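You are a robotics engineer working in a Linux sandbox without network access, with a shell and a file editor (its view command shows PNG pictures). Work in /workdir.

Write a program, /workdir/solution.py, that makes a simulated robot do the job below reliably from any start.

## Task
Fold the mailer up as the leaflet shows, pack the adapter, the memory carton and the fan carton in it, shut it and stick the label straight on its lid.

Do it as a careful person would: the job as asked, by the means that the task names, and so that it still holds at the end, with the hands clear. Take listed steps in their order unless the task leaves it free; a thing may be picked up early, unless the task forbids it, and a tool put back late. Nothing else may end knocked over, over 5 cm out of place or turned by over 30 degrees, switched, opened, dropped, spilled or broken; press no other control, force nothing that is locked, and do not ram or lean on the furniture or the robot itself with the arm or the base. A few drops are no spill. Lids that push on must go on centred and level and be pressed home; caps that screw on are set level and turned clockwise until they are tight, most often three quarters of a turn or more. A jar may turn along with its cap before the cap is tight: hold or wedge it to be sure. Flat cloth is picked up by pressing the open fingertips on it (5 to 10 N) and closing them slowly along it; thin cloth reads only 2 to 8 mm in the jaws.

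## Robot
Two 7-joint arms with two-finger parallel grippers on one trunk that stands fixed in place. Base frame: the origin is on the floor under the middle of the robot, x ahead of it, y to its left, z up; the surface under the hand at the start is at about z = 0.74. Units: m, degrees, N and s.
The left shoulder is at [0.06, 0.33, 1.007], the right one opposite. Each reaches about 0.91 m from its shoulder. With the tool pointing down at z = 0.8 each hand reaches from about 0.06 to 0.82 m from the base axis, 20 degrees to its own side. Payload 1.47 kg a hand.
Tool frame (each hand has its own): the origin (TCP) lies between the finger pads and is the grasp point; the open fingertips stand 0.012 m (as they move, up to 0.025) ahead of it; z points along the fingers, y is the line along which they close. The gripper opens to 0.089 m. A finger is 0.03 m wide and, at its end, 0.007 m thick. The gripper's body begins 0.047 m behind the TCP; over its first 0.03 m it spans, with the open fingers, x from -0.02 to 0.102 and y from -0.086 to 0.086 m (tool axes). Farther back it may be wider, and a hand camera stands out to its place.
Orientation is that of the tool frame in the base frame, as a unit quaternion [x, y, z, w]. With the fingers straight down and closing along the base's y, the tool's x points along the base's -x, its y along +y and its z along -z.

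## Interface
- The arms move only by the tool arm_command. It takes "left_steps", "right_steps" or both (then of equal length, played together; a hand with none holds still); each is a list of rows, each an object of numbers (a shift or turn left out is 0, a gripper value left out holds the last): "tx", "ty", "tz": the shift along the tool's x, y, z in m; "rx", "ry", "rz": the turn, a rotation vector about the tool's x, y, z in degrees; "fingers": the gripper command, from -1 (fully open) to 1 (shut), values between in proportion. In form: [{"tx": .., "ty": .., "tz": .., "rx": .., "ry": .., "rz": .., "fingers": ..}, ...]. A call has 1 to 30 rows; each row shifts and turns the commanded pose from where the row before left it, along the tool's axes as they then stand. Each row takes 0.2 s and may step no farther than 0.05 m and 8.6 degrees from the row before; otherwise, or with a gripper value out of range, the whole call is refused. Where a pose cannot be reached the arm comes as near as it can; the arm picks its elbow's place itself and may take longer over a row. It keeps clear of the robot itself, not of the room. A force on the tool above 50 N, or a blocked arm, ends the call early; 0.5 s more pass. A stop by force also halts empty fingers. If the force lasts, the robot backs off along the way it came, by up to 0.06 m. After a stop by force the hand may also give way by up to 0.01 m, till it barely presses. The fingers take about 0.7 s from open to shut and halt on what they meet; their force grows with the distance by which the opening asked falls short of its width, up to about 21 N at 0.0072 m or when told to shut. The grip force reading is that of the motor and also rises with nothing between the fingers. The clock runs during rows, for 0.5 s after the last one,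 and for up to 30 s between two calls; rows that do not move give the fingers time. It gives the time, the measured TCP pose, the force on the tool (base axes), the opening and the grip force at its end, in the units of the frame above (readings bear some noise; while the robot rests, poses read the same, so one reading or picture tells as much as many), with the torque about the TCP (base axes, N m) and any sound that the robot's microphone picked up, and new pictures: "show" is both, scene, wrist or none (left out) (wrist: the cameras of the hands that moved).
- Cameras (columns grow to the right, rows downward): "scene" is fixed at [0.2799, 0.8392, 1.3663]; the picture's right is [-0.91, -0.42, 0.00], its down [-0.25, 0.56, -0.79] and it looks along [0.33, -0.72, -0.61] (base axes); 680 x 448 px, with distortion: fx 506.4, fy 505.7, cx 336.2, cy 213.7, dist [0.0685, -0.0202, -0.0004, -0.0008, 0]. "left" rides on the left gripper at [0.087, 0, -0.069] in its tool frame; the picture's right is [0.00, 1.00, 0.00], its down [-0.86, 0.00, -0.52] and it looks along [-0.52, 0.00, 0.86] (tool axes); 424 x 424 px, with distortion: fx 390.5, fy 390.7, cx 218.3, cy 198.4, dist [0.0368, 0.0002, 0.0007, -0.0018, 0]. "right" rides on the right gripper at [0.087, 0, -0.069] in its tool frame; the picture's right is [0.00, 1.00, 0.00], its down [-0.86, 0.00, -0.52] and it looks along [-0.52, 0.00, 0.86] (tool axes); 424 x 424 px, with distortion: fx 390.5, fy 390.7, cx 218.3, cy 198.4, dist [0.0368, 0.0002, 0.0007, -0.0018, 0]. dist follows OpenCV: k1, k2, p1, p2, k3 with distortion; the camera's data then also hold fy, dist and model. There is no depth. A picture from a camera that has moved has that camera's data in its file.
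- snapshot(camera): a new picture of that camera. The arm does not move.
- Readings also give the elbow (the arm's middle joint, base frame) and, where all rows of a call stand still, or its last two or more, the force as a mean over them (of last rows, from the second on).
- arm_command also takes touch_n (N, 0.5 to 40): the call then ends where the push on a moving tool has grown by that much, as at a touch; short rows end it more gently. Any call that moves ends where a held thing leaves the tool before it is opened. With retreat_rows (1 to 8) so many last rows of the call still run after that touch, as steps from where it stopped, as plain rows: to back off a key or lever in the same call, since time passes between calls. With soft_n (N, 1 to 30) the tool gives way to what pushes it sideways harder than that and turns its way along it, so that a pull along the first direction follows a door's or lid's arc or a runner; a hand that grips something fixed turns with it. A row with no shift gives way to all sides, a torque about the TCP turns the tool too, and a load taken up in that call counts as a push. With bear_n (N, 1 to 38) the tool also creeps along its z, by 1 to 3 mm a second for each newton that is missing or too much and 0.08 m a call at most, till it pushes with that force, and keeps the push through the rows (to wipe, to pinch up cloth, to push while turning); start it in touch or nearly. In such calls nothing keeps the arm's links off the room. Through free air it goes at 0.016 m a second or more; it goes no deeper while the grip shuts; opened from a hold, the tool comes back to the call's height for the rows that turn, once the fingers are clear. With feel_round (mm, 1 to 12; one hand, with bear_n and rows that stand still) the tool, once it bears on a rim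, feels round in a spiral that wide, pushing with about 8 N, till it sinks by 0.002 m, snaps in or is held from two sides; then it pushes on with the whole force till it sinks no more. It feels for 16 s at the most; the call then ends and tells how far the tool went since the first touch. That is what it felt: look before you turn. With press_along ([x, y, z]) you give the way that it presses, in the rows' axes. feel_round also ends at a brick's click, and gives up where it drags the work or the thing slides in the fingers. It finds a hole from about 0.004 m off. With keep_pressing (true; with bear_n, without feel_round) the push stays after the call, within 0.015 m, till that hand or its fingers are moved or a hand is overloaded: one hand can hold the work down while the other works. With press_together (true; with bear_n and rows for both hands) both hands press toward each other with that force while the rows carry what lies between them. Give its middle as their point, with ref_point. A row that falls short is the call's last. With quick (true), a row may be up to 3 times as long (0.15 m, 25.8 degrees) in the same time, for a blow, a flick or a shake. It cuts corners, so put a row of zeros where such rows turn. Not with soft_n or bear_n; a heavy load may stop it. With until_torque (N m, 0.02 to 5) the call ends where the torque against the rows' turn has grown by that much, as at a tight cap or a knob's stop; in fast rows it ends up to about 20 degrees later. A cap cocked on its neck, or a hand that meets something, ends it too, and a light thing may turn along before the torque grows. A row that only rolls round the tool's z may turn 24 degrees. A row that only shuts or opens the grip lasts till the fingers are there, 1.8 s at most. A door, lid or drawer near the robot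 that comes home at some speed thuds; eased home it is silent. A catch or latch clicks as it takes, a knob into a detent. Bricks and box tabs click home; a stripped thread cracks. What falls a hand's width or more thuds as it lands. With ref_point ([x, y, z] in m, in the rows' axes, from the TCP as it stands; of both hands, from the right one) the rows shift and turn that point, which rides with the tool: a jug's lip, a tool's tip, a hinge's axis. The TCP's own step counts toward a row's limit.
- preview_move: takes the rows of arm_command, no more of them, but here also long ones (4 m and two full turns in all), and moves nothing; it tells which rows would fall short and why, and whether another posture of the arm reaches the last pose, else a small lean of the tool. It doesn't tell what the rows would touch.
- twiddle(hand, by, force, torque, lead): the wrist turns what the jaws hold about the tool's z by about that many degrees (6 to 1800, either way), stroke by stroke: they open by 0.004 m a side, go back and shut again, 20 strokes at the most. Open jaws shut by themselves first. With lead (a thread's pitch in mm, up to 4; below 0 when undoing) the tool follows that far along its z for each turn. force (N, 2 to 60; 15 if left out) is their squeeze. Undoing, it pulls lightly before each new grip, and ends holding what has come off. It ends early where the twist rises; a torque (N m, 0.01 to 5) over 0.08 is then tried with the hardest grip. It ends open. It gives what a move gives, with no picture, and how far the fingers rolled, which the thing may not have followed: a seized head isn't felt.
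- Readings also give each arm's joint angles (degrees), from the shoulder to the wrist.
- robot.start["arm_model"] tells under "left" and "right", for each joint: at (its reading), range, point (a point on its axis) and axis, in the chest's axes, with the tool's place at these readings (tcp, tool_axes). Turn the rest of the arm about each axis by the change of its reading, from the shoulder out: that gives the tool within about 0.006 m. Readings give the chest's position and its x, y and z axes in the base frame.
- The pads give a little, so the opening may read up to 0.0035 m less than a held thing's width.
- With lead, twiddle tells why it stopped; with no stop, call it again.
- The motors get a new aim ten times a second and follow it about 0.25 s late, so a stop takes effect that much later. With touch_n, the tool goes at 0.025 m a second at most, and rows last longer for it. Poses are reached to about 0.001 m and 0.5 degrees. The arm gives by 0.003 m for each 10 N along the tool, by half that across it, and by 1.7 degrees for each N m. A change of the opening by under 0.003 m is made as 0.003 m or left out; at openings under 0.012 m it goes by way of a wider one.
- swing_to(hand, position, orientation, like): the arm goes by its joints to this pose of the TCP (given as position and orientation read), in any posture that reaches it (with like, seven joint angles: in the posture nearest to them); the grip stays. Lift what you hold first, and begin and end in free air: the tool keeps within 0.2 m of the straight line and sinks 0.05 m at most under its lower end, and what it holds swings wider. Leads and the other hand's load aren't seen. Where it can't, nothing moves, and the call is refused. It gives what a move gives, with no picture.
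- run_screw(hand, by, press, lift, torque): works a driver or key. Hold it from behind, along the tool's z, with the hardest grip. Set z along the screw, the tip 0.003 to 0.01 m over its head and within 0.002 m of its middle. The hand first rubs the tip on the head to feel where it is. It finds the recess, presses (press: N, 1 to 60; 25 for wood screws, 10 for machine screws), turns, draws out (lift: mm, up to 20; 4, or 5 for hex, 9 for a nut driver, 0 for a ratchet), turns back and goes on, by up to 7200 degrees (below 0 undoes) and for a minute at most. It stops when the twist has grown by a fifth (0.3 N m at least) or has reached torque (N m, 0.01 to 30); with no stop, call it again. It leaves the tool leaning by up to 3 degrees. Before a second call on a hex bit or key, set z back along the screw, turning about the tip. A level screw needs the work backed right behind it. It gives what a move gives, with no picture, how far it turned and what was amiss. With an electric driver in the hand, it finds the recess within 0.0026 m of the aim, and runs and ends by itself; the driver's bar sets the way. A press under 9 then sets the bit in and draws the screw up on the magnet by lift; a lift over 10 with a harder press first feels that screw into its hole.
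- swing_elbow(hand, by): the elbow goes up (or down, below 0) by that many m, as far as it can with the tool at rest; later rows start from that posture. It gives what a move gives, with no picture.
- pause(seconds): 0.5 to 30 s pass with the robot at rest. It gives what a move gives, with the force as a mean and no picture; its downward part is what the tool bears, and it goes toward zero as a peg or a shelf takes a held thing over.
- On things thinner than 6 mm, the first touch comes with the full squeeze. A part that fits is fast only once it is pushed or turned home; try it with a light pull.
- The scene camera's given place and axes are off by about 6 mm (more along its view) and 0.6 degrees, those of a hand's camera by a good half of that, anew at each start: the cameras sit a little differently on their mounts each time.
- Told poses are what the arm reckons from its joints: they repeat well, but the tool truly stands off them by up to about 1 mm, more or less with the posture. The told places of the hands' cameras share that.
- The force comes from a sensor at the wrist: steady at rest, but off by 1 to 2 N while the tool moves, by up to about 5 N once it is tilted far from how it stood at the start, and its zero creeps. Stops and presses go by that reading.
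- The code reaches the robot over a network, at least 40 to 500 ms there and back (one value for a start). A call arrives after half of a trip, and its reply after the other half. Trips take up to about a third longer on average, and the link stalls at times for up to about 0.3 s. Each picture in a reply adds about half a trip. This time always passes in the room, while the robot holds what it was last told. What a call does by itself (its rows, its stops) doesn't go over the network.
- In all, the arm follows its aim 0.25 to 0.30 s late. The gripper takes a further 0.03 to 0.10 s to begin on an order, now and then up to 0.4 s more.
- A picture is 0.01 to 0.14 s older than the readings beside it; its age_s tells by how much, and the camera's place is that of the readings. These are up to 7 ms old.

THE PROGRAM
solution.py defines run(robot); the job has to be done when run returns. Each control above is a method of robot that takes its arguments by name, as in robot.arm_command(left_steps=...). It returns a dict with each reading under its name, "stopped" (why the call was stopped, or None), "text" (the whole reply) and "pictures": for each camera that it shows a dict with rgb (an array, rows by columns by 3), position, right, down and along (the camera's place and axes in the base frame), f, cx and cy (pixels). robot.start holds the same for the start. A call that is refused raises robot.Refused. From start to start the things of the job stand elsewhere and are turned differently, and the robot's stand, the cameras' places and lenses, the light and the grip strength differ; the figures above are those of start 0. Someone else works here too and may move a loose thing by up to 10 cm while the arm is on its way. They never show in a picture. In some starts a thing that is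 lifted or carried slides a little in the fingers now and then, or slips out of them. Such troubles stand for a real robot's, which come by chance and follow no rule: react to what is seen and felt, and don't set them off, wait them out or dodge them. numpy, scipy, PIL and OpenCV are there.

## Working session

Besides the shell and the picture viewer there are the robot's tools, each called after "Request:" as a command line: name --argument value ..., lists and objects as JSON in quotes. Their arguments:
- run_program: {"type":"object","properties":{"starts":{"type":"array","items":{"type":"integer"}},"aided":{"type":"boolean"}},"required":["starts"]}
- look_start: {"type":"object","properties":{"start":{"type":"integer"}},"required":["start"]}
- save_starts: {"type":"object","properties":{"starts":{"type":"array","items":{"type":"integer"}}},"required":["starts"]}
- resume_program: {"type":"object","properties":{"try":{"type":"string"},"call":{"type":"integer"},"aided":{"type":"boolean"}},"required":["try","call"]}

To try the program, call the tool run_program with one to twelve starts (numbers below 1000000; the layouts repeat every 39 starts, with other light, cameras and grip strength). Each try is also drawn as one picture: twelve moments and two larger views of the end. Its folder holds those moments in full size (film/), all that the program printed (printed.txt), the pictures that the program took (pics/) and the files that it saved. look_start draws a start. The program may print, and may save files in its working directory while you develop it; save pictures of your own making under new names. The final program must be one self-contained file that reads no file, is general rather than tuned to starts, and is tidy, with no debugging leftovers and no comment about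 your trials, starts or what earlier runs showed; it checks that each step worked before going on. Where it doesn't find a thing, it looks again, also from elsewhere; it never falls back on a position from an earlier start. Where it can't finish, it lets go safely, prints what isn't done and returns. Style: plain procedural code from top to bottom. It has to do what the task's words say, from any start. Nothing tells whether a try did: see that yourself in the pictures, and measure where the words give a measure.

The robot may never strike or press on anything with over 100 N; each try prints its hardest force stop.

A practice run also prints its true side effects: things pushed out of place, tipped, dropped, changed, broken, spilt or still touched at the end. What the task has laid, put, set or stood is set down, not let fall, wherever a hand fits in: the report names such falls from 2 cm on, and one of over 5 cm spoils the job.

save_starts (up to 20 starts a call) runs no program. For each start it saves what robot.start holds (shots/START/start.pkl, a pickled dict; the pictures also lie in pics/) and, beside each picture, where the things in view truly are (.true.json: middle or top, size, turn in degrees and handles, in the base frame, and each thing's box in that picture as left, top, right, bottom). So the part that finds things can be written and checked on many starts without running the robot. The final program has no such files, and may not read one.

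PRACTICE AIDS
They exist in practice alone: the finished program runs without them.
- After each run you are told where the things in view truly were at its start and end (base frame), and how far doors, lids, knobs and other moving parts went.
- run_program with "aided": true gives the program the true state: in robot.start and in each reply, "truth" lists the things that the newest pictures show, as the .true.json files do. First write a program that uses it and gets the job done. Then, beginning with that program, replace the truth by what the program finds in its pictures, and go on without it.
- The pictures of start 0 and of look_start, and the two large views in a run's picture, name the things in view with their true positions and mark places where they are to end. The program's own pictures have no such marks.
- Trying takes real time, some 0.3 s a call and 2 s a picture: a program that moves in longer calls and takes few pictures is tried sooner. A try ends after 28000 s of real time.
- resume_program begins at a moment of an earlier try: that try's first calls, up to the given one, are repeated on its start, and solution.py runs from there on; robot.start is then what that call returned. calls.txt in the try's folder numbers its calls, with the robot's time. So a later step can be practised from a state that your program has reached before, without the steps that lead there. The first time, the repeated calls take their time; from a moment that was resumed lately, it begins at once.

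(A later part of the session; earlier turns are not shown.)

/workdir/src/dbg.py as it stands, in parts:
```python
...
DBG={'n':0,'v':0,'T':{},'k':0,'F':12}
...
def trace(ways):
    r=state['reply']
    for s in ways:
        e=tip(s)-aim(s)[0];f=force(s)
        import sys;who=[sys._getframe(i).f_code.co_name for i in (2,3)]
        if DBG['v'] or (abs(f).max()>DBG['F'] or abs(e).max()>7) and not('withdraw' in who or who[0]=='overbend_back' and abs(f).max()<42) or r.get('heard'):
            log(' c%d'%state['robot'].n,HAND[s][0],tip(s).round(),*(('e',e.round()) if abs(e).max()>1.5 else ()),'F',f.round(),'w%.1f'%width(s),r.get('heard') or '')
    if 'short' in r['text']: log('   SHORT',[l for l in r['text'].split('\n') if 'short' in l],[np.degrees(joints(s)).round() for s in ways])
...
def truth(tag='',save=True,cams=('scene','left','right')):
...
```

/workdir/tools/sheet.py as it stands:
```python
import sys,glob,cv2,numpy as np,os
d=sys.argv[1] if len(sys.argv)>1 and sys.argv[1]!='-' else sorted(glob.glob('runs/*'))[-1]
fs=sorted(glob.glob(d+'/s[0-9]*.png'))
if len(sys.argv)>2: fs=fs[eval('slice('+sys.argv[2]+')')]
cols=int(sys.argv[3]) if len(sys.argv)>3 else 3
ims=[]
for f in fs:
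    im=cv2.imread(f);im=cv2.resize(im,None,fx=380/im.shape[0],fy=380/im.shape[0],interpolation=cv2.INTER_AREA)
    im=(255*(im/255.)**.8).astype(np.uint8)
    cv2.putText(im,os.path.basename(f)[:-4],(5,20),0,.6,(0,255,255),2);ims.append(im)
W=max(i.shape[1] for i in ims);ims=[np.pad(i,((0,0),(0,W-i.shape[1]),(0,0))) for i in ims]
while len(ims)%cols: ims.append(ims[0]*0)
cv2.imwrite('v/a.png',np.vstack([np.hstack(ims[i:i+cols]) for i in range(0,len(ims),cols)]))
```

Request:
run_program --starts '[3,4,28,31,1,24]' --aided true

```text
start 3: the program ran to its end; ended at 1098 s after 645 calls; force stops 0; side effects: none; picture: runs/089_start3/film.png
truly, at the start (base frame, m): mailer middle [0.541, -0.109, 0.741], turned -98.0 degrees; adapter middle [0.889, 0.161, 0.758], turned -111.0 degrees; mailer inside top [0.545, -0.11, 0.743], turned -98.0 degrees; memory carton middle [0.818, 0.189, 0.754], turned -111.0 degrees; fan carton middle [0.743, 0.217, 0.755], turned -111.0 degrees; label middle [0.658, -0.451, 0.815], turned -110.0 degrees; mailer right wall top middle [0.517, -0.267, 0.741], turned to 0.0 degrees (shut 90.0, open 0.0); mailer right inner wall middle [0.512, -0.301, 0.741], turned to 0.0 degrees (shut 90.0, open 0.0); mailer right outer wall middle [0.523, -0.233, 0.741], turned to -0.0 degrees (shut 90.0, open 0.0); mailer right back ear middle [0.612, -0.237, 0.741], turned to 0.0 degrees (shut 90.0, open 0.0); mailer right front ear middle [0.436, -0.211, 0.741], turned to -0.0 degrees (shut 90.0, open 0.0); mailer right lid wing middle [0.704, -0.24, 0.741], turned to 0.0 degrees (shut 90.0, open 0.0); mailer back wall middle [0.631, -0.123, 0.741], turned to -0.0 degrees (shut 90.0, open 0.0); mailer front wall middle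 [0.452, -0.096, 0.741], turned to 0.0 degrees (shut 90.0, open 0.0); label feeder middle [0.692, -0.464, 0.777], turned -110.0 degrees; mailer lid middle [0.719, -0.136, 0.741], turned to -0.0 degrees (shut 90.0, open 0.0)
truly, at the end (base frame, m): label middle [0.545, -0.017, 0.804], turned -90.0 degrees; mailer right wall top middle [0.545, -0.088, 0.804], turned to 92.5 degrees (shut 90.0, open 0.0); mailer left wall top middle [0.545, 0.093, 0.804], turned to 90.5 degrees (shut 90.0, open 0.0); mailer right outer wall middle [0.545, -0.091, 0.773], turned to 89.6 degrees (shut 90.0, open 0.0); mailer right lid wing middle [0.545, -0.078, 0.779], turned to 94.0 degrees (shut 90.0, open 0.0); mailer right inner wall middle [0.545, -0.084, 0.773], turned to 86.8 degrees (shut 90.0, open 0.0); mailer left outer wall middle [0.545, 0.096, 0.773], turned to 89.6 degrees (shut 90.0, open 0.0); mailer left lid wing middle [0.546, 0.084, 0.779], turned to 91.6 degrees (shut 90.0, open 0.0); mailer lid middle [0.545, 0.003, 0.802], turned to 91.5 degrees (shut 90.0, open 0.0); mailer front wall middle [0.485, 0.003, 0.773], turned to 89.4 degrees (shut 90.0, open 0.0); mailer tuck flap middle [0.488, 0.003, 0.772], turned to 88.1 degrees (shut 90.0, open 0.0); mailer back wall middle [0.603, 0.003, 0.773], turned to 90.8 degrees (shut 90.0, open 0.0); label feeder middle [0.692, -0.464, 0.777], turned -110.0 degrees
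truly, parts that move: mailer right wall top turns from 90 (shut) to 0 (open) degrees: 0 at the start, 0 to 99.2 on the way, 92.5 at the end; mailer right inner wall turns from 90 (shut) to 0 (open) degrees: 0 at the start, 0 to 109.5 on the way, 86.8 at the end; mailer right outer wall turns from 90 (shut) to 0 (open) degrees: -0 at the start, -0.1 to 90.4 on the way, 89.6 at the end; mailer right back ear turns from 90 (shut) to 0 (open) degrees: 0 at the start, -58.9 to 161.3 on the way, 89.5 at the end; mailer right front ear turns from 90 (shut) to 0 (open) degrees: -0 at the start, -1.5 to 155.6 on the way, 89.5 at the end; mailer right lid wing turns from 90 (shut) to 0 (open) degrees: 0 at the start, 0 to 164.1 on the way, 94 at the end; mailer back wall turns from 90 (shut) to 0 (open) degrees: -0 at the start, -0 to 157.6 on the way, 90.8 at the end; mailer front wall turns from 90 (shut) to 0 (open) degrees: 0 at the start, 0 to 124.9 on the way, 89.4 at the end
The mailer is folded, packed, shut and labelled.

start 4: the program ran to its end; ended at 1062 s after 629 calls; force stops 0; side effects: none; picture: runs/089_start4/film.png
truly, at the start (base frame, m): mailer middle [0.44, 0.252, 0.741], turned -107.0 degrees; adapter middle [0.477, 0.554, 0.758], turned -69.0 degrees; mailer inside top [0.443, 0.25, 0.743], turned -107.0 degrees; memory carton middle [0.406, 0.528, 0.754], turned -69.0 degrees; fan carton middle [0.33, 0.499, 0.755], turned -69.0 degrees; label middle [0.504, -0.14, 0.815], turned -74.0 degrees; mailer right inner wall middle [0.383, 0.066, 0.741], turned to 0.0 degrees (shut 90.0, open 0.0); mailer right wall top middle [0.393, 0.099, 0.741], turned to 0.0 degrees (shut 90.0, open 0.0); grey work tray middle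 [0.4, 0.526, 0.744], turned -69.0 degrees; mailer right outer wall middle [0.403, 0.132, 0.741], turned to -0.0 degrees (shut 90.0, open 0.0); mailer right back ear middle [0.491, 0.114, 0.741], turned to 0.0 degrees (shut 90.0, open 0.0); mailer right front ear middle [0.32, 0.167, 0.741], turned to -0.0 degrees (shut 90.0, open 0.0); mailer left front ear middle [0.388, 0.389, 0.741], turned to -0.0 degrees (shut 90.0, open 0.0); mailer left inner wall middle [0.497, 0.437, 0.741], turned to 0.0 degrees (shut 90.0, open 0.0); mailer left wall top middle [0.486, 0.404, 0.741], turned to 0.0 degrees (shut 90.0, open 0.0); mailer left outer wall middle [0.476, 0.371, 0.741], turned to -0.0 degrees (shut 90.0, open 0.0)
truly, at the end (base frame, m): label middle [0.505, 0.084, 0.804], turned -91.0 degrees; label feeder middle [0.54, -0.13, 0.777], turned -74.0 degrees; mailer right wall top middle [0.504, 0.016, 0.805], turned to 86.0 degrees (shut 90.0, open 0.0); mailer left wall top middle [0.507, 0.197, 0.805], turned to 87.3 degrees (shut 90.0, open 0.0); mailer right outer wall middle [0.504, 0.013, 0.773], turned to 89.6 degrees (shut 90.0, open 0.0); mailer right lid wing middle [0.506, 0.027, 0.779], turned to 95.6 degrees (shut 90.0, open 0.0); mailer right inner wall middle [0.505, 0.02, 0.774], turned to 93.3 degrees (shut 90.0, open 0.0); mailer left outer wall middle [0.507, 0.2, 0.773], turned to 89.6 degrees (shut 90.0, open 0.0); mailer left lid wing middle [0.508, 0.187, 0.779], turned to 94.7 degrees (shut 90.0, open 0.0); mailer left inner wall middle [0.507, 0.193, 0.774], turned to 92.0 degrees (shut 90.0, open 0.0); mailer lid middle [0.506, 0.106, 0.802], turned to 91.5 degrees (shut 90.0, open 0.0); mailer front wall middle [0.446, 0.107, 0.773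], turned to 89.4 degrees (shut 90.0, open 0.0); mailer tuck flap middle [0.449, 0.107, 0.772], turned to 88.1 degrees (shut 90.0, open 0.0); mailer back wall middle [0.564, 0.106, 0.773], turned to 90.8 degrees (shut 90.0, open 0.0); yellow plug middle [0.529, -0.364, 0.746], turned 10.0 degrees; red plug middle [0.483, -0.375, 0.745], turned 10.0 degrees
truly, parts that move: mailer right inner wall turns from 90 (shut) to 0 (open) degrees: 0 at the start, 0 to 110.5 on the way, 93.3 at the end; mailer right wall top turns from 90 (shut) to 0 (open) degrees: 0 at the start, -0.1 to 99.3 on the way, 86 at the end; mailer right outer wall turns from 90 (shut) to 0 (open) degrees: -0 at the start, -0.3 to 90.4 on the way, 89.6 at the end; mailer right back ear turns from 90 (shut) to 0 (open) degrees: 0 at the start, -74.2 to 159.9 on the way, 89.5 at the end; mailer right front ear turns from 90 (shut) to 0 (open) degrees: -0 at the start, -1.5 to 157 on the way, 89.5 at the end; mailer left front ear turns from 90 (shut) to 0 (open) degrees: -0 at the start, -1.5 to 157.3 on the way, 89.5 at the end; mailer left inner wall turns from 90 (shut) to 0 (open) degrees: 0 at the start, 0 to 108 on the way, 92 at the end; mailer left wall top turns from 90 (shut) to 0 (open) degrees: 0 at the start, 0 to 99.3 on the way, 87.3 at the end
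The mailer is folded, packed, shut and labelled.

start 28: the program ran to its end; ended at 1328 s after 648 calls; force stops 0; side effects: none; picture: runs/089_start28/film.png
truly, at the start (base frame, m): mailer middle [0.434, -0.17, 0.741], turned -115.0 degrees; adapter middle [0.666, 0.116, 0.758], turned -115.0 degrees; mailer inside top [0.437, -0.172, 0.743], turned -115.0 degrees; memory carton middle [0.597, 0.148, 0.754], turned -115.0 degrees; fan carton middle [0.524, 0.182, 0.755], turned -115.0 degrees; label middle [0.432, -0.432, 0.815], turned -139.0 degrees; mailer right back ear middle [0.465, -0.313, 0.741], turned to 0.0 degrees (shut 90.0, open 0.0); mailer right outer wall middle [0.381, -0.283, 0.741], turned to -0.0 degrees (shut 90.0, open 0.0); mailer right wall top middle [0.366, -0.315, 0.741], turned to 0.0 degrees (shut 90.0, open 0.0); mailer back wall middle [0.516, -0.209, 0.741], turned to -0.0 degrees (shut 90.0, open 0.0); mailer right inner wall middle [0.351, -0.346, 0.741], turned to 0.0 degrees (shut 90.0, open 0.0); mailer right front ear middle [0.304, -0.237, 0.741], turned to -0.0 degrees (shut 90.0, open 0.0); mailer left inner wall middle [0.516, 0.006, 0.741], turned to 0.0 degrees (shut 90.0, open 0.0); label feeder middle [0.456, -0.46, 0.777], turned -139.0 degrees; grey work tray middle [0.592, 0.15, 0.744], turned -115.0 degrees; mailer right lid wing middle [0.552, -0.342, 0.741], turned to 0.0 degrees (shut 90.0, open 0.0)
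truly, at the end (base frame, m): label middle [0.48, -0.093, 0.804], turned -95.0 degrees; mailer right wall top middle [0.473, -0.162, 0.804], turned to 92.7 degrees (shut 90.0, open 0.0); mailer left wall top middle [0.489, 0.017, 0.805], turned to 86.9 degrees (shut 90.0, open 0.0); label feeder middle [0.456, -0.46, 0.777], turned -139.0 degrees; mailer right outer wall middle [0.473, -0.166, 0.773], turned to 89.6 degrees (shut 90.0, open 0.0); mailer right lid wing middle [0.475, -0.152, 0.779], turned to 95.1 degrees (shut 90.0, open 0.0); mailer right inner wall middle [0.474, -0.158, 0.773], turned to 86.7 degrees (shut 90.0, open 0.0); mailer left outer wall middle [0.49, 0.021, 0.773], turned to 89.6 degrees (shut 90.0, open 0.0); mailer left lid wing middle [0.489, 0.007, 0.779], turned to 94.6 degrees (shut 90.0, open 0.0); mailer lid middle [0.482, -0.073, 0.802], turned to 91.5 degrees (shut 90.0, open 0.0); grey work tray middle [0.592, 0.15, 0.744], turned -115.0 degrees; mailer front wall middle [0.422, -0.067, 0.773], turned to 89.4 degrees (shut 90.0, open 0.0); mailer tuck flap middle [0.425, -0.067, 0.772], turned to 88.1 degrees (shut 90.0, open 0.0); mailer back wall middle [0.54, -0.078, 0.773], turned to 90.8 degrees (shut 90.0, open 0.0)
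truly, parts that move: mailer right back ear turns from 90 (shut) to 0 (open) degrees: 0 at the start, -75.6 to 158.4 on the way, 89.5 at the end; mailer right outer wall turns from 90 (shut) to 0 (open) degrees: -0 at the start, -0.6 to 90.4 on the way, 89.6 at the end; mailer right wall top turns from 90 (shut) to 0 (open) degrees: 0 at the start, 0 to 99.3 on the way, 92.7 at the end; mailer back wall turns from 90 (shut) to 0 (open) degrees: -0 at the start, -0 to 161.6 on the way, 90.8 at the end; mailer right inner wall turns from 90 (shut) to 0 (open) degrees: 0 at the start, 0 to 109.2 on the way, 86.7 at the end; mailer right front ear turns from 90 (shut) to 0 (open) degrees: -0 at the start, -1.5 to 157.6 on the way, 89.5 at the end; mailer left inner wall turns from 90 (shut) to 0 (open) degrees: 0 at the start, 0 to 110.1 on the way, 92.4 at the end; mailer right lid wing turns from 90 (shut) to 0 (open) degrees: 0 at the start, 0 to 164.5 on the way, 95.1 at the end
The mailer is folded, packed, shut and labelled.

start 31: the program ran to its end; ended at 1184 s after 660 calls; force stops 0; side effects: none; picture: runs/089_start31/film.png
truly, at the start (base frame, m): mailer middle [0.534, -0.151, 0.741], turned -101.0 degrees; adapter middle [0.592, 0.186, 0.758], turned 63.0 degrees; mailer inside top [0.538, -0.151, 0.743], turned -101.0 degrees; memory carton middle [0.66, 0.151, 0.754], turned 63.0 degrees; fan carton middle [0.732, 0.114, 0.755], turned 63.0 degrees; label middle [0.665, -0.487, 0.815], turned -64.0 degrees; mailer right front ear middle [0.424, -0.247, 0.741], turned to -0.0 degrees (shut 90.0, open 0.0); mailer front wall middle [0.446, -0.133, 0.741], turned to 0.0 degrees (shut 90.0, open 0.0); mailer right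 outer wall middle [0.51, -0.273, 0.741], turned to -0.0 degrees (shut 90.0, open 0.0); mailer right wall top middle [0.503, -0.307, 0.741], turned to 0.0 degrees (shut 90.0, open 0.0); mailer right inner wall middle [0.497, -0.341, 0.741], turned to 0.0 degrees (shut 90.0, open 0.0); mailer left inner wall middle [0.572, 0.04, 0.741], turned to 0.0 degrees (shut 90.0, open 0.0); mailer left front ear middle [0.469, -0.019, 0.741], turned to -0.0 degrees (shut 90.0, open 0.0); mailer right back ear middle [0.599, -0.282, 0.741], turned to 0.0 degrees (shut 90.0, open 0.0); mailer left wall top middle [0.565, 0.006, 0.741], turned to 0.0 degrees (shut 90.0, open 0.0); mailer back wall middle [0.623, -0.168, 0.741], turned to -0.0 degrees (shut 90.0, open 0.0)
truly, at the end (base frame, m): label middle [0.507, -0.122, 0.806], turned 113.0 degrees; mailer left wall top middle [0.519, 0.039, 0.804], turned to 90.6 degrees (shut 90.0, open 0.0); mailer right wall top middle [0.521, -0.141, 0.805], turned to 89.4 degrees (shut 90.0, open 0.0); grey work tray middle [0.665, 0.148, 0.744], turned 63.0 degrees; mailer left outer wall middle [0.519, 0.043, 0.773], turned to 89.6 degrees (shut 90.0, open 0.0); mailer left inner wall middle [0.519, 0.035, 0.773], turned to 88.7 degrees (shut 90.0, open 0.0); mailer left lid wing middle [0.52, 0.029, 0.779], turned to 95.2 degrees (shut 90.0, open 0.0); mailer right lid wing middle [0.522, -0.131, 0.779], turned to 94.1 degrees (shut 90.0, open 0.0); mailer lid middle [0.521, -0.051, 0.802], turned to 91.5 degrees (shut 90.0, open 0.0); mailer right outer wall middle [0.521, -0.145, 0.773], turned to 89.6 degrees (shut 90.0, open 0.0); mailer back wall middle [0.579, -0.05, 0.773], turned to 90.8 degrees (shut 90.0, open 0.0); mailer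 front wall middle [0.461, -0.052, 0.773], turned to 89.4 degrees (shut 90.0, open 0.0); mailer tuck flap middle [0.464, -0.052, 0.772], turned to 88.1 degrees (shut 90.0, open 0.0)
truly, parts that move: mailer right front ear turns from 90 (shut) to 0 (open) degrees: -0 at the start, -1.4 to 154.8 on the way, 89.5 at the end; mailer front wall turns from 90 (shut) to 0 (open) degrees: 0 at the start, 0 to 124.9 on the way, 89.4 at the end; mailer right outer wall turns from 90 (shut) to 0 (open) degrees: -0 at the start, -0.2 to 90.4 on the way, 89.6 at the end; mailer right wall top turns from 90 (shut) to 0 (open) degrees: 0 at the start, 0 to 99.2 on the way, 89.4 at the end; mailer right inner wall turns from 90 (shut) to 0 (open) degrees: 0 at the start, 0 to 110 on the way, 90 at the end; mailer left inner wall turns from 90 (shut) to 0 (open) degrees: 0 at the start, 0 to 99.6 on the way, 88.7 at the end; mailer left front ear turns from 90 (shut) to 0 (open) degrees: -0 at the start, -1.5 to 155.6 on the way, 89.5 at the end; mailer right back ear turns from 90 (shut) to 0 (open) degrees: 0 at the start, -73.8 to 157.1 on the way, 89.5 at the end
Stopped: the label was not found. Not done: stick the label on.

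start 1: the program ran to its end; ended at 1251 s after 666 calls; force stops 0; side effects: none; picture: runs/089_start1/film.png
truly, at the start (base frame, m): mailer middle [0.487, -0.04, 0.741], turned -63.0 degrees; adapter middle [0.724, 0.233, 0.758], turned -99.0 degrees; mailer inside top [0.491, -0.038, 0.743], turned -63.0 degrees; memory carton middle [0.649, 0.245, 0.754], turned -99.0 degrees; fan carton middle [0.569, 0.258, 0.755], turned -99.0 degrees; label middle [0.58, -0.322, 0.815], turned -108.0 degrees; mailer right front ear middle [0.46, -0.184, 0.741], turned to -0.0 degrees (shut 90.0, open 0.0); mailer front wall middle [0.407, -0.081, 0.741], turned to 0.0 degrees (shut 90.0, open 0.0); mailer right outer wall middle [0.544, -0.151, 0.741], turned to -0.0 degrees (shut 90.0, open 0.0); mailer right wall top middle [0.56, -0.183, 0.741], turned to 0.0 degrees (shut 90.0, open 0.0); mailer right inner wall middle [0.575, -0.213, 0.741], turned to 0.0 degrees (shut 90.0, open 0.0); mailer left inner wall middle [0.399, 0.133, 0.741], turned to 0.0 degrees (shut 90.0, open 0.0); mailer left wall top middle [0.414, 0.102, 0.741], turned to 0.0 degrees (shut 90.0, open 0.0); mailer left outer wall middle [0.43, 0.071, 0.741], turned to -0.0 degrees (shut 90.0, open 0.0); mailer right back ear middle [0.619, -0.103, 0.741], turned to 0.0 degrees (shut 90.0, open 0.0); label feeder middle [0.615, -0.334, 0.777], turned -108.0 degrees
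truly, at the end (base frame, m): label middle [0.51, -0.013, 0.804], turned -91.0 degrees; mailer right wall top middle [0.508, -0.082, 0.805], turned to 84.3 degrees (shut 90.0, open 0.0); mailer left wall top middle [0.513, 0.098, 0.805], turned to 89.0 degrees (shut 90.0, open 0.0); mailer right outer wall middle [0.508, -0.085, 0.773], turned to 89.6 degrees (shut 90.0, open 0.0); mailer right lid wing middle [0.51, -0.072, 0.779], turned to 94.2 degrees (shut 90.0, open 0.0); mailer right inner wall middle [0.509, -0.078, 0.774], turned to 95.0 degrees (shut 90.0, open 0.0); label feeder middle [0.615, -0.334, 0.777], turned -108.0 degrees; mailer left outer wall middle [0.513, 0.102, 0.773], turned to 89.6 degrees (shut 90.0, open 0.0); mailer left lid wing middle [0.513, 0.088, 0.779], turned to 95.6 degrees (shut 90.0, open 0.0); mailer lid middle [0.511, 0.008, 0.802], turned to 91.5 degrees (shut 90.0, open 0.0); mailer front wall middle [0.451, 0.009, 0.773], turned to 89.4 degrees (shut 90.0, open 0.0); mailer tuck flap middle [0.454, 0.009, 0.772], turned to 88.1 degrees (shut 90.0, open 0.0); grey work tray middle [0.643, 0.246, 0.744], turned -99.0 degrees; mailer back wall middle [0.569, 0.007, 0.773], turned to 90.8 degrees (shut 90.0, open 0.0)
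truly, parts that move: mailer right front ear turns from 90 (shut) to 0 (open) degrees: -0 at the start, -1.5 to 153.8 on the way, 89.5 at the end; mailer front wall turns from 90 (shut) to 0 (open) degrees: 0 at the start, 0 to 125.3 on the way, 89.4 at the end; mailer right outer wall turns from 90 (shut) to 0 (open) degrees: -0 at the start, -0 to 90.4 on the way, 89.6 at the end; mailer right wall top turns from 90 (shut) to 0 (open) degrees: 0 at the start, -0.1 to 99.4 on the way, 84.3 at the end; mailer right inner wall turns from 90 (shut) to 0 (open) degrees: 0 at the start, 0 to 109.7 on the way, 95 at the end; mailer left inner wall turns from 90 (shut) to 0 (open) degrees: 0 at the start, -0.1 to 108.8 on the way, 90.4 at the end; mailer left wall top turns from 90 (shut) to 0 (open) degrees: 0 at the start, 0 to 99.5 on the way, 89 at the end; mailer left outer wall turns from 90 (shut) to 0 (open) degrees: -0 at the start, -0 to 90.4 on the way, 89.6 at the end
The mailer is folded, packed, shut and labelled.

start 24: the program ran to its end; ended at 1273 s after 802 calls; force stops 0; side effects: none; picture: runs/089_start24/film.png
truly, at the start (base frame, m): mailer middle [0.494, -0.141, 0.741], turned -111.0 degrees; adapter middle [0.443, 0.143, 0.758], turned 100.0 degrees; mailer inside top [0.498, -0.142, 0.743], turned -111.0 degrees; memory carton middle [0.517, 0.157, 0.754], turned 100.0 degrees; fan carton middle [0.597, 0.172, 0.755], turned 100.0 degrees; label middle [0.448, -0.503, 0.815], turned -100.0 degrees; mailer right outer wall middle [0.45, -0.258, 0.741], turned to -0.0 degrees (shut 90.0, open 0.0); mailer right wall top middle [0.437, -0.29, 0.741], turned to 0.0 degrees (shut 90.0, open 0.0); mailer right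 inner wall middle [0.425, -0.322, 0.741], turned to 0.0 degrees (shut 90.0, open 0.0); mailer right front ear middle [0.369, -0.218, 0.741], turned to -0.0 degrees (shut 90.0, open 0.0); mailer right back ear middle [0.536, -0.281, 0.741], turned to 0.0 degrees (shut 90.0, open 0.0); mailer front wall middle [0.41, -0.109, 0.741], turned to 0.0 degrees (shut 90.0, open 0.0); mailer back wall middle [0.579, -0.173, 0.741], turned to -0.0 degrees (shut 90.0, open 0.0); mailer right lid wing middle [0.625, -0.303, 0.741], turned to 0.0 degrees (shut 90.0, open 0.0); label feeder middle [0.484, -0.51, 0.777], turned -100.0 degrees; mailer lid middle [0.662, -0.204, 0.741], turned to -0.0 degrees (shut 90.0, open 0.0)
truly, at the end (base frame, m): label middle [0.481, -0.109, 0.804], turned -102.0 degrees; grey work tray middle [0.523, 0.158, 0.744], turned 100.0 degrees; mailer left wall top middle [0.503, -0.002, 0.805], turned to 88.4 degrees (shut 90.0, open 0.0); mailer right wall top middle [0.468, -0.179, 0.804], turned to 93.6 degrees (shut 90.0, open 0.0); mailer left outer wall middle [0.504, 0.002, 0.773], turned to 89.6 degrees (shut 90.0, open 0.0); mailer left inner wall middle [0.503, -0.005, 0.774], turned to 91.0 degrees (shut 90.0, open 0.0); mailer left lid wing middle [0.503, -0.011, 0.779], turned to 93.6 degrees (shut 90.0, open 0.0); mailer lid middle [0.486, -0.09, 0.802], turned to 91.5 degrees (shut 90.0, open 0.0); mailer right lid wing middle [0.471, -0.169, 0.779], turned to 94.0 degrees (shut 90.0, open 0.0); mailer right outer wall middle [0.467, -0.182, 0.773], turned to 89.6 degrees (shut 90.0, open 0.0); mailer right inner wall middle [0.469, -0.175, 0.773], turned to 85.7 degrees (shut 90.0, open 0.0); mailer back wall middle [0.543, -0.102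, 0.773], turned to 90.8 degrees (shut 90.0, open 0.0); mailer tuck flap middle [0.431, -0.079, 0.772], turned to 88.1 degrees (shut 90.0, open 0.0); mailer front wall middle [0.428, -0.079, 0.773], turned to 89.4 degrees (shut 90.0, open 0.0)
truly, parts that move: mailer right outer wall turns from 90 (shut) to 0 (open) degrees: -0 at the start, -0 to 90.4 on the way, 89.6 at the end; mailer right wall top turns from 90 (shut) to 0 (open) degrees: 0 at the start, 0 to 98.6 on the way, 93.6 at the end; mailer right inner wall turns from 90 (shut) to 0 (open) degrees: 0 at the start, 0 to 110.7 on the way, 85.7 at the end; mailer right front ear turns from 90 (shut) to 0 (open) degrees: -0 at the start, -1.3 to 156.2 on the way, 89.5 at the end; mailer right back ear turns from 90 (shut) to 0 (open) degrees: 0 at the start, -59.1 to 162.1 on the way, 89.5 at the end; mailer front wall turns from 90 (shut) to 0 (open) degrees: 0 at the start, 0 to 125 on the way, 89.4 at the end; mailer back wall turns from 90 (shut) to 0 (open) degrees: -0 at the start, -0 to 157.7 on the way, 90.8 at the end; mailer right lid wing turns from 90 (shut) to 0 (open) degrees: 0 at the start, 0 to 163.8 on the way, 94 at the end
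Stopped: the label was not found. Not done: stick the label on.
```

```bash
cd /workdir && cp -r src src_bak4; ./lg 30 089 'TROUBLE|STOP|GAVE|SHORT|refused|fold_side|label|thud'
```

```text
--- 089_start1
TROUBLE c255 the tabs do not go into their slots fold_side roll_side 0.4/0.5/95 0.6/0.2/97
== fold_side c319 0.2/0.2/98 0.6/0.1/99 w9.4
== fold_side c372 0.2/-0.1/100 2.3/-0.5/96 w9.4
c664 label 1.00 [21 0 66] -180 err [0.1 -0.6 0] -0.5
== stick_label c666 1.0/-0.2/100
--- 089_start24
c90 label 0.73 [355 86 77] 10 err [0.8 -0.5 0.8] -0.4
== fold_side c286 1.0/0.3/96 2.1/-0.2/98 w9.4
== fold_side c339 0.6/-0.3/99 1.0/-0.5/96 w9.4
TROUBLE c558 the card has sprung back shut_lid check_creases 0.5/0.1/100
TROUBLE c597 the card has sprung back shut_lid check_creases 0.4/0.2/100
c648 label 0.73 [417 52 77] 1 err [0.8 -0.5 0.9] -0.3
 SHORT ['left hand out of reach, approached as far as the arm can: row 1 (row 1: the arm would meet the other arm; short by 0.009 m and 0.0 degrees)'] [array([20., 30., 23., 106., 18., 43., 14])]
TROUBLE c686 an arm fell short of its aim stick_label go path 0.6/0.2/100
 SHORT ['right hand out of reach, approached as far as the arm can: row 2 (row 2: the arm would meet the other arm; short by 0.035 m and 0.0 degrees)'] [array([114., 29., -55., 111., -37., 96., 20])]
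c708 label 0.44 [401 70 77] 89 err [-4.7 -387 10.9] -0.0
c712 label 0.49 [294 85 75] -91 err [31.3 -285.5 9] 0.0
c716 label 0.41 [163 418 75] -163 err [383.8 -223 9] 18.0
c720 label 0.45 [399 71 75] 89 err [-3.7 -385.5 9] -0.0
c724 label 0.55 [499 293 75] -85 err [193.8 -528 9] 6.0
c728 label 0.51 [30 1 75] -79 err [1.3 -10.5 9] 12.0
TROUBLE c728 the label was not found stick_label peel_label find_thing
c744 label 0.49 [291 77 75] -85 err [23.8 -280.6 9] 6.0
c748 label 0.42 [163 418 75] -163 err [383.8 -223.1 9] 18.0
c752 label 0.46 [399 71 75] 89 err [-3.7 -385.6 9] -0.0
c756 label 0.55 [499 292 75] -85 err [193.8 -528.1 9] 6.0
c760 label 0.52 [30 1 75] -79 err [1.3 -10.6 9] 12.0
TROUBLE c760 the label was not found stick_label peel_label find_thing
c776 label 0.49 [291 77 75] -85 err [23.8 -280.6 9] 6.0
c780 label 0.42 [163 418 75] -163 err [383.8 -223.1 9] 18.0
c784 label 0.45 [399 71 75] 89 err [-3.7 -385.6 9] -0.0
c795 label 0.33 [496 282 81] -83 err [184.1 -523 14.9] 7.4
c799 label 0.52 [30 1 75] -79 err [1.3 -10.6 9] 12.0
TROUBLE c799 the label was not found stick_label peel_label find_thing
GAVE UP
--- 089_start28
== fold_side c263 0.1/0.2/99 1.5/0.4/96 w9.1
== fold_side c316 1.1/-0.4/99 2.5/0.4/97 w9.1
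TROUBLE c534 the card has sprung back shut_lid check_creases 0.3/-0.4/100
c646 label 1.00 [21 0 66] 180 err [-0.1 0.6 0] -0.1
== stick_label c648 0.7/-0.1/100
--- 089_start3
== fold_side c268 0.9/0.7/92 0.6/0.0/98 w9.6
== fold_side c321 0.3/-0.3/99 3.0/-0.4/100 w9.2
c643 label 1.00 [20 1 66] 180 err [0.1 -0.1 0] -0.3
== stick_label c645 1.0/0.1/100
--- 089_start31
c90 label 0.84 [304 194 77] 37 err [0 -0.2 1] -0.3
== fold_side c242 0.4/0.2/95 0.7/0.7/96 w9.7
== fold_side c295 1.5/-0.3/98 3.5/-0.5/98 w9.2
c524 label 0.84 [440 147 77] 25 err [0 -0.6 1] -0.2
 SHORT ['left hand out of reach, approached as far as the arm can: row 1 (row 1: the arm would meet the other arm; short by 0.01 m and 0.0 degrees)'] [array([27., 27., 10., 108., 27., 41., 15])]
TROUBLE c562 an arm fell short of its aim stick_label go path 0.7/-0.3/100
 SHORT ['right hand out of reach, approached as far as the arm can: row 1 (row 1: the arm would meet the other arm; short by 0.01 m and 0.0 degrees)'] [array([74., 13., -7., 115., -58., 101., 25])]
c586 label 0.52 [573 198 77] -91 err [220.5 -500.6 10] -23.0
c590 label 0.52 [232 286 75] -13 err [303.2 -158.6 8] -35.0
c594 label 0.47 [273 361 75] -103 err [378.2 -198.6 8] -35.0
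c598 label 0.50 [410 161 75] 113 err [180.7 -338.6 8] 1.0
c602 label 0.53 [578 211 75] -97 err [233.2 -506.1 8] -29.0
c606 label 0.47 [84 -51 75] -163 err [-36.8 -16.1 8] -5.0
TROUBLE c606 the label was not found stick_label peel_label find_thing
TROUBLE c625 the mailer was not found locate
c641 label 0.52 [232 286 75] -13 err [303.4 -158.7 8] -35.0
c645 label 0.46 [274 360 75] -103 err [378.4 -198.7 8] -35.0
c649 label 0.53 [413 161 75] 113 err [180.9 -341.2 8] 1.0
c653 label 0.53 [576 198 75] -91 err [220.9 -503.7 8] -23.0
c657 label 0.46 [84 -51 75] -163 err [-36.6 -16.2 8] -5.0
TROUBLE c657 the label was not found stick_label peel_label find_thing
GAVE UP
--- 089_start4
c105 label 0.72 [355 177 77] 33 err [-0.3 0.4 0.8] 0.2
== fold_side c279 0.1/0.2/93 0.7/-0.1/96 w9.3
== fold_side c332 1.3/-0.1/93 2.1/0.6/97 w9.3
c565 label 0.72 [251 16 77] 18 err [-0.4 0.6 0.8] 0.3
c627 label 1.00 [22 -1 66] 180 err [-0.8 0.3 0] -0.0
== stick_label c629 1.5/-0.1/100
```

```bash
cd /workdir && ./lg 200 089_start1 | sed -n '/overbend_back/,/fold_side c/p'; ./lg 200 089_start24 | sed -n '/== bend_lid/,/c686/p';  ./lg 200 089_start28 | sed -n '/== bend_lid/,/== shut/p'; ./lg 200 089 ' L=[78]|L=9'; ./lg 200 089_start31 | sed -n '/== shut/,/c562/p'
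```

```text
== overbend_back c209 0.4/0.2/95
TROUBLE c255 the tabs do not go into their slots fold_side roll_side 0.4/0.5/95 0.6/0.2/97
 # 1 trouble BW=88 FW=90 LBE=89 LFE=90 [0 1 2] 0 0
c274 box [471 -50] -94.2 sh0.97 BW=87/ FW=65/ 
 c305 l [-87 -20 73] F [0 0 0] w0.0 click, click
c319 box [459 -44] -99.6 sh0.97 L=0/0 LOW=89/90 LWT=91/89 
== fold_side c319 0.2/0.2/98 0.6/0.1/99 w9.4
== bend_lid c502 0.5/0.1/77
c531 box [513 -75] -92.0 sh0.98 err [-0.7 2.3] 0.0 L=-1/-1 LWT=96/88 RLW=103/94 TF=72/73 
== bend_lid c531 1.4/-0.0/100
c558 box [519 -77] -92.3 sh1.00 L=84/ LWT=96/88 RLW=103/94 
TROUBLE c558 the card has sprung back shut_lid check_creases 0.5/0.1/100
 # 1 trouble BW=91 FW=89 L=91 TF=88
c569 box [520 -77] -92.3 sh1.00 BW=92/91 FW=90/89 L=84/91 LWT=96/88 RLW=103/94 
c597 box [502 -82] -97.9 sh1.00 L=82/91 LWT=96/88 RLW=103/94 
TROUBLE c597 the card has sprung back shut_lid check_creases 0.4/0.2/100
 # 2 trouble 
c608 box [502 -82] -97.9 sh1.00 BW=92/91 FW=90/89 L=82/91 LWT=96/88 RLW=103/94 
c636 box [483 -85] -101.8 sh1.00 L=86/91 LWT=96/88 RLW=103/94 
== shut_lid c636 0.6/0.1/100
c648 label 0.73 [417 52 77] 1 err [0.8 -0.5 0.9] -0.3
hold (-1, 50, -1) 8.6
peeled [-0.1 0 -0.1] 0.4
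 SHORT ['left hand out of reach, approached as far as the arm can: row 1 (row 1: the arm would meet the other arm; short by 0.009 m and 0.0 degrees)'] [array([20., 30., 23., 106., 18., 43., 14])]
TROUBLE c686 an arm fell short of its aim stick_label go path 0.6/0.2/100
== bend_lid c478 1.1/0.0/84
c507 box [484 -56] -89.4 sh0.99 L=-1/-1 LLW=105/91 LWT=92/87 RLW=95/95 TF=73/74 
== bend_lid c507 1.8/-0.0/100
c534 box [489 -57] -89.2 sh1.00 L=85/ LLW=105/95 LWT=92/87 
TROUBLE c534 the card has sprung back shut_lid check_creases 0.3/-0.4/100
 # 1 trouble BW=91 FW=89 L=91 TF=88
c545 box [490 -57] -89.3 sh1.00 BW=92/91 FW=90/89 L=85/91 LLW=105/95 LWT=92/87 
c572 box [474 -64] -95.4 sh1.00 L=86/91 LLW=105/95 LWT=92/87 
== shut_lid c572 1.1/-0.2/100
--- 089_start1
c590 box [502 14] -92.4 sh1.00 L=92/91 RLW=100/94 RWT=91/84 
c658 box [510 7] -91.6 sh1.00 L=92/92 RLW=100/94 RWT=91/84 
--- 089_start24
c558 box [519 -77] -92.3 sh1.00 L=84/ LWT=96/88 RLW=103/94 
 # 1 trouble BW=91 FW=89 L=91 TF=88
c569 box [520 -77] -92.3 sh1.00 BW=92/91 FW=90/89 L=84/91 LWT=96/88 RLW=103/94 
c597 box [502 -82] -97.9 sh1.00 L=82/91 LWT=96/88 RLW=103/94 
c608 box [502 -82] -97.9 sh1.00 BW=92/91 FW=90/89 L=82/91 LWT=96/88 RLW=103/94 
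c636 box [483 -85] -101.8 sh1.00 L=86/91 LWT=96/88 RLW=103/94 
c703 box [487 -90] -101.5 sh1.00 BW=92/91 FW=90/89 L=86/92 LWT=96/88 RLW=103/94 
c739 box [487 -90] -101.4 sh1.00 BW=92/91 FW=90/89 L=86/92 LWT=96/88 RLW=103/94 
c771 box [487 -90] -101.5 sh1.00 BW=92/91 FW=91/89 L=86/92 LWT=96/88 RLW=103/94 
--- 089_start28
c534 box [489 -57] -89.2 sh1.00 L=85/ LLW=105/95 LWT=92/87 
 # 1 trouble BW=91 FW=89 L=91 TF=88
c545 box [490 -57] -89.3 sh1.00 BW=92/91 FW=90/89 L=85/91 LLW=105/95 LWT=92/87 
c572 box [474 -64] -95.4 sh1.00 L=86/91 LLW=105/95 LWT=92/87 
c640 box [482 -71] -95.0 sh1.00 L=81/92 LLW=105/95 LWT=92/87 
--- 089_start3
c569 box [535 9] -90.1 sh1.00 L=91/ LLW=98/92 RLW=104/94 
--- 089_start31
c512 box [515 -49] -89.5 sh1.00 L=92/ 
 # 1 trouble BW=91 FW=89 L=92 TF=88
--- 089_start4
c553 box [495 112] -91.8 sh1.00 L=89/ 
== shut_lid c512 1.3/-0.4/100
c524 label 0.84 [440 147 77] 25 err [0 -0.6 1] -0.2
hold (-1, 50, -1) 8.8
peeled [-0.8 -0.4 -0.3] 0.5
 SHORT ['left hand out of reach, approached as far as the arm can: row 1 (row 1: the arm would meet the other arm; short by 0.01 m and 0.0 degrees)'] [array([27., 27., 10., 108., 27., 41., 15])]
TROUBLE c562 an arm fell short of its aim stick_label go path 0.7/-0.3/100
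```

```bash
cd /workdir && python3 - <<'E'
import cv2,numpy as np
fs=['runs/089_start1/s01_trouble.png','runs/089_start24/s03_trouble.png','runs/089_start31/s01_trouble.png']
cv2.imwrite('v/a.png',cv2.resize((255*(np.vstack([cv2.imread(f) for f in fs])/255.)**.8).astype(np.uint8),None,fx=.9,fy=.9))
E
```

```text
(no output)
```

View /workdir/v/a.png

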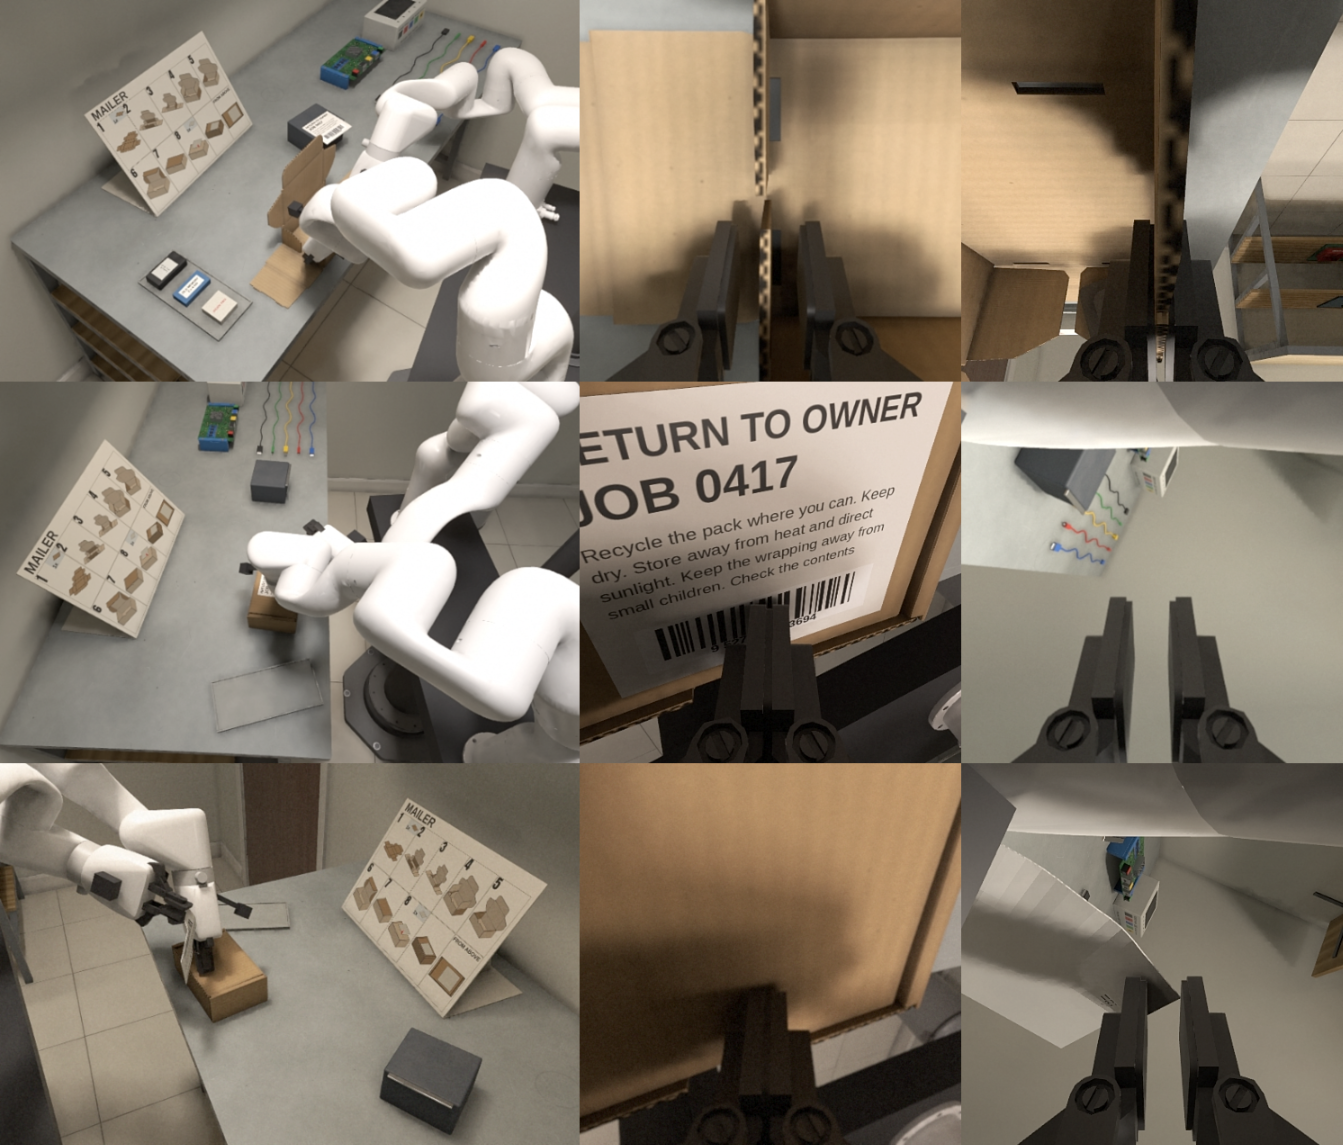

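```bash
cd /workdir && sed -n 524,545p runs/089_start31/calls.txt | tr '\n' ';'; echo; sed -n 234,246p runs/089_start1/calls.txt | tr '\n' ';'; cat > r2.py <<'E'

_press,_path=press,path
def press(*a):
    DBG['v']=1;truth('before');_press(*a);truth('pressed');DBG['go']=2
def path(s,*a,**k):
    o=_path(s,*a,**k)
    if DBG.get('go'):
        trace([-1]);truth('x');DBG['go']-=1
        if not DBG['go']: raise SystemExit
    return o
E
./mk r2.py 089_start31 512
```

```text
524 968.8 s arm_command;525 975.2 s swing_to;526 976.6 s arm_command;527 979.1 s arm_command;528 980.5 s arm_command;529 984.7 s arm_command;530 987.0 s arm_command;531 987.2 s snapshot;532 993.6 s arm_command;533 998.6 s arm_command;534 1001.5 s swing_to;535 1004.3 s arm_command;536 1006.3 s arm_command;537 1007.7 s arm_command;538 1009.7 s arm_command;539 1011.1 s arm_command;540 1014.3 s arm_command;541 1015.4 s arm_command;542 1016.9 s arm_command;543 1018.2 s arm_command;544 1019.9 s arm_command;545 1021.3 s arm_command;
234 444.8 s arm_command;235 445.8 s arm_command;236 448.2 s arm_command;237 452.3 s swing_to;238 453.7 s arm_command;239 455.2 s arm_command;240 457.2 s arm_command;241 458.9 s arm_command;242 460.7 s arm_command;243 464.5 s arm_command;244 471.3 s arm_command;245 473.7 s arm_command;246 474.9 s arm_command;
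```

Request:
resume_program --try "089_start31" --call 512 --aided true

```text
start 31: the program ran to its end; ended at 1015 s after 40 calls; force stops 0; side effects: post label is still touched; post box lid is still touched; picture: runs/090_start31/film.png
truly, at the start (base frame, m): mailer middle [0.534, -0.151, 0.741], turned -101.0 degrees; adapter middle [0.592, 0.186, 0.758], turned 63.0 degrees; mailer inside top [0.538, -0.151, 0.743], turned -101.0 degrees; memory carton middle [0.66, 0.151, 0.754], turned 63.0 degrees; fan carton middle [0.732, 0.114, 0.755], turned 63.0 degrees; label middle [0.665, -0.487, 0.815], turned -64.0 degrees; mailer right front ear middle [0.424, -0.247, 0.741], turned to -0.0 degrees (shut 90.0, open 0.0); mailer front wall middle [0.446, -0.133, 0.741], turned to 0.0 degrees (shut 90.0, open 0.0); mailer right outer wall middle [0.51, -0.273, 0.741], turned to -0.0 degrees (shut 90.0, open 0.0); mailer right wall top middle [0.503, -0.307, 0.741], turned to 0.0 degrees (shut 90.0, open 0.0); mailer right inner wall middle [0.497, -0.341, 0.741], turned to 0.0 degrees (shut 90.0, open 0.0); mailer left inner wall middle [0.572, 0.04, 0.741], turned to 0.0 degrees (shut 90.0, open 0.0); mailer left front ear middle [0.469, -0.019, 0.741], turned to -0.0 degrees (shut 90.0, open 0.0); mailer right back ear middle [0.599, -0.282, 0.741], turned to 0.0 degrees (shut 90.0, open 0.0); mailer left wall top middle [0.565, 0.006, 0.741], turned to 0.0 degrees (shut 90.0, open 0.0); mailer back wall middle [0.623, -0.168, 0.741], turned to -0.0 degrees (shut 90.0, open 0.0)
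truly, at the end (base frame, m): mailer middle [0.515, -0.047, 0.741], turned -90.0 degrees; label middle [0.514, -0.069, 0.804], turned -89.0 degrees; mailer lid middle [0.516, -0.047, 0.802], turned to 91.5 degrees (shut 90.0, open 0.0); mailer back wall middle [0.574, -0.047, 0.773], turned to 90.7 degrees (shut 90.0, open 0.0); mailer right wall top middle [0.516, -0.137, 0.805], turned to 89.4 degrees (shut 90.0, open 0.0); mailer right lid wing middle [0.517, -0.127, 0.779], turned to 94.2 degrees (shut 90.0, open 0.0); mailer right inner wall middle [0.516, -0.133, 0.774], turned to 90.0 degrees (shut 90.0, open 0.0); mailer right outer wall middle [0.516, -0.141, 0.773], turned to 89.6 degrees (shut 90.0, open 0.0); mailer tuck flap middle [0.459, -0.047, 0.772], turned to 88.1 degrees (shut 90.0, open 0.0); mailer left wall top middle [0.515, 0.043, 0.804], turned to 90.6 degrees (shut 90.0, open 0.0); mailer front wall middle [0.456, -0.047, 0.773], turned to 89.4 degrees (shut 90.0, open 0.0); mailer left inner wall middle [0.515, 0.039, 0.773], turned to 88.7 degrees (shut 90.0, open 0.0); mailer left outer wall middle [0.515, 0.046, 0.773], turned to 89.6 degrees (shut 90.0, open 0.0); grey work tray middle [0.665, 0.148, 0.744], turned 63.0 degrees; mailer leaflet middle [0.97, -0.167, 0.873], turned -98.0 degrees; label feeder middle [0.698, -0.471, 0.777], turned -65.0 degrees
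truly, parts that move: mailer right front ear turns from 90 (shut) to 0 (open) degrees: -0 at the start, -1.4 to 154.8 on the way, 89.5 at the end; mailer front wall turns from 90 (shut) to 0 (open) degrees: 0 at the start, 0 to 124.9 on the way, 89.4 at the end; mailer right outer wall turns from 90 (shut) to 0 (open) degrees: -0 at the start, -0.2 to 90.4 on the way, 89.6 at the end; mailer right wall top turns from 90 (shut) to 0 (open) degrees: 0 at the start, 0 to 99.2 on the way, 89.4 at the end; mailer right inner wall turns from 90 (shut) to 0 (open) degrees: 0 at the start, 0 to 110 on the way, 90 at the end; mailer left inner wall turns from 90 (shut) to 0 (open) degrees: 0 at the start, 0 to 99.6 on the way, 88.7 at the end; mailer left front ear turns from 90 (shut) to 0 (open) degrees: -0 at the start, -1.5 to 155.6 on the way, 89.5 at the end; mailer right back ear turns from 90 (shut) to 0 (open) degrees: 0 at the start, -73.8 to 157.1 on the way, 89.5 at the end
```

```bash
cd /workdir && ./lg; python3 tools/sheet.py - 0,4,1 1
```

```text
--- 090_start31
c524 label 0.84 [440 147 77] 25 err [-0.1 -0.2 1.1] -0.3
hold (-1, 50, -1) 8.8
peeled [0.2 0.3 0.1] 0.5
 # 1 before BW=91 FW=89 L=91 LIW=89 LLW=95 LOW=90 LWT=91 RIW=90 RLW=94 ROW=90 RWT=89 TF=89
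 c539 l [19 30 74] F [0 0 0] w0.0 
 STOP c540 stopped in row 1 (left hand): the force on the tool changed by as much as was asked; the commanded pose now lies on the row's line, as far along as the tool got
 c540 l [19 31 70] F [0 0 1] w0.0 
 # 2 pressed BW=91 FW=89 L=91 LIW=89 LLW=95 LOW=90 LWT=91 RIW=90 RLW=94 ROW=90 RWT=89 TF=88 [-2 0 1] 0 0
 c545 r [-14 -40 85] F [-2 -1 -2] w12.0 
 c545 l [20 32 69] F [-2 -3 8] w0.0 
 # 3 x BW=91 FW=89 L=92 LIW=89 LOW=90 LWT=91 RIW=90 RLW=94 ROW=90 RWT=89 TF=88 [-2 0 1] 0 0
 c549 r [66 -65 241] F [-2 -1 -2] w12.0 
 c549 l [20 32 69] F [-1 -1 8] w0.0 
 # 4 x BW=91 FW=89 L=92 LIW=89 LOW=90 LWT=91 RIW=90 RLW=94 ROW=90 RWT=89 TF=88 [-2 0 1] 0 0
```

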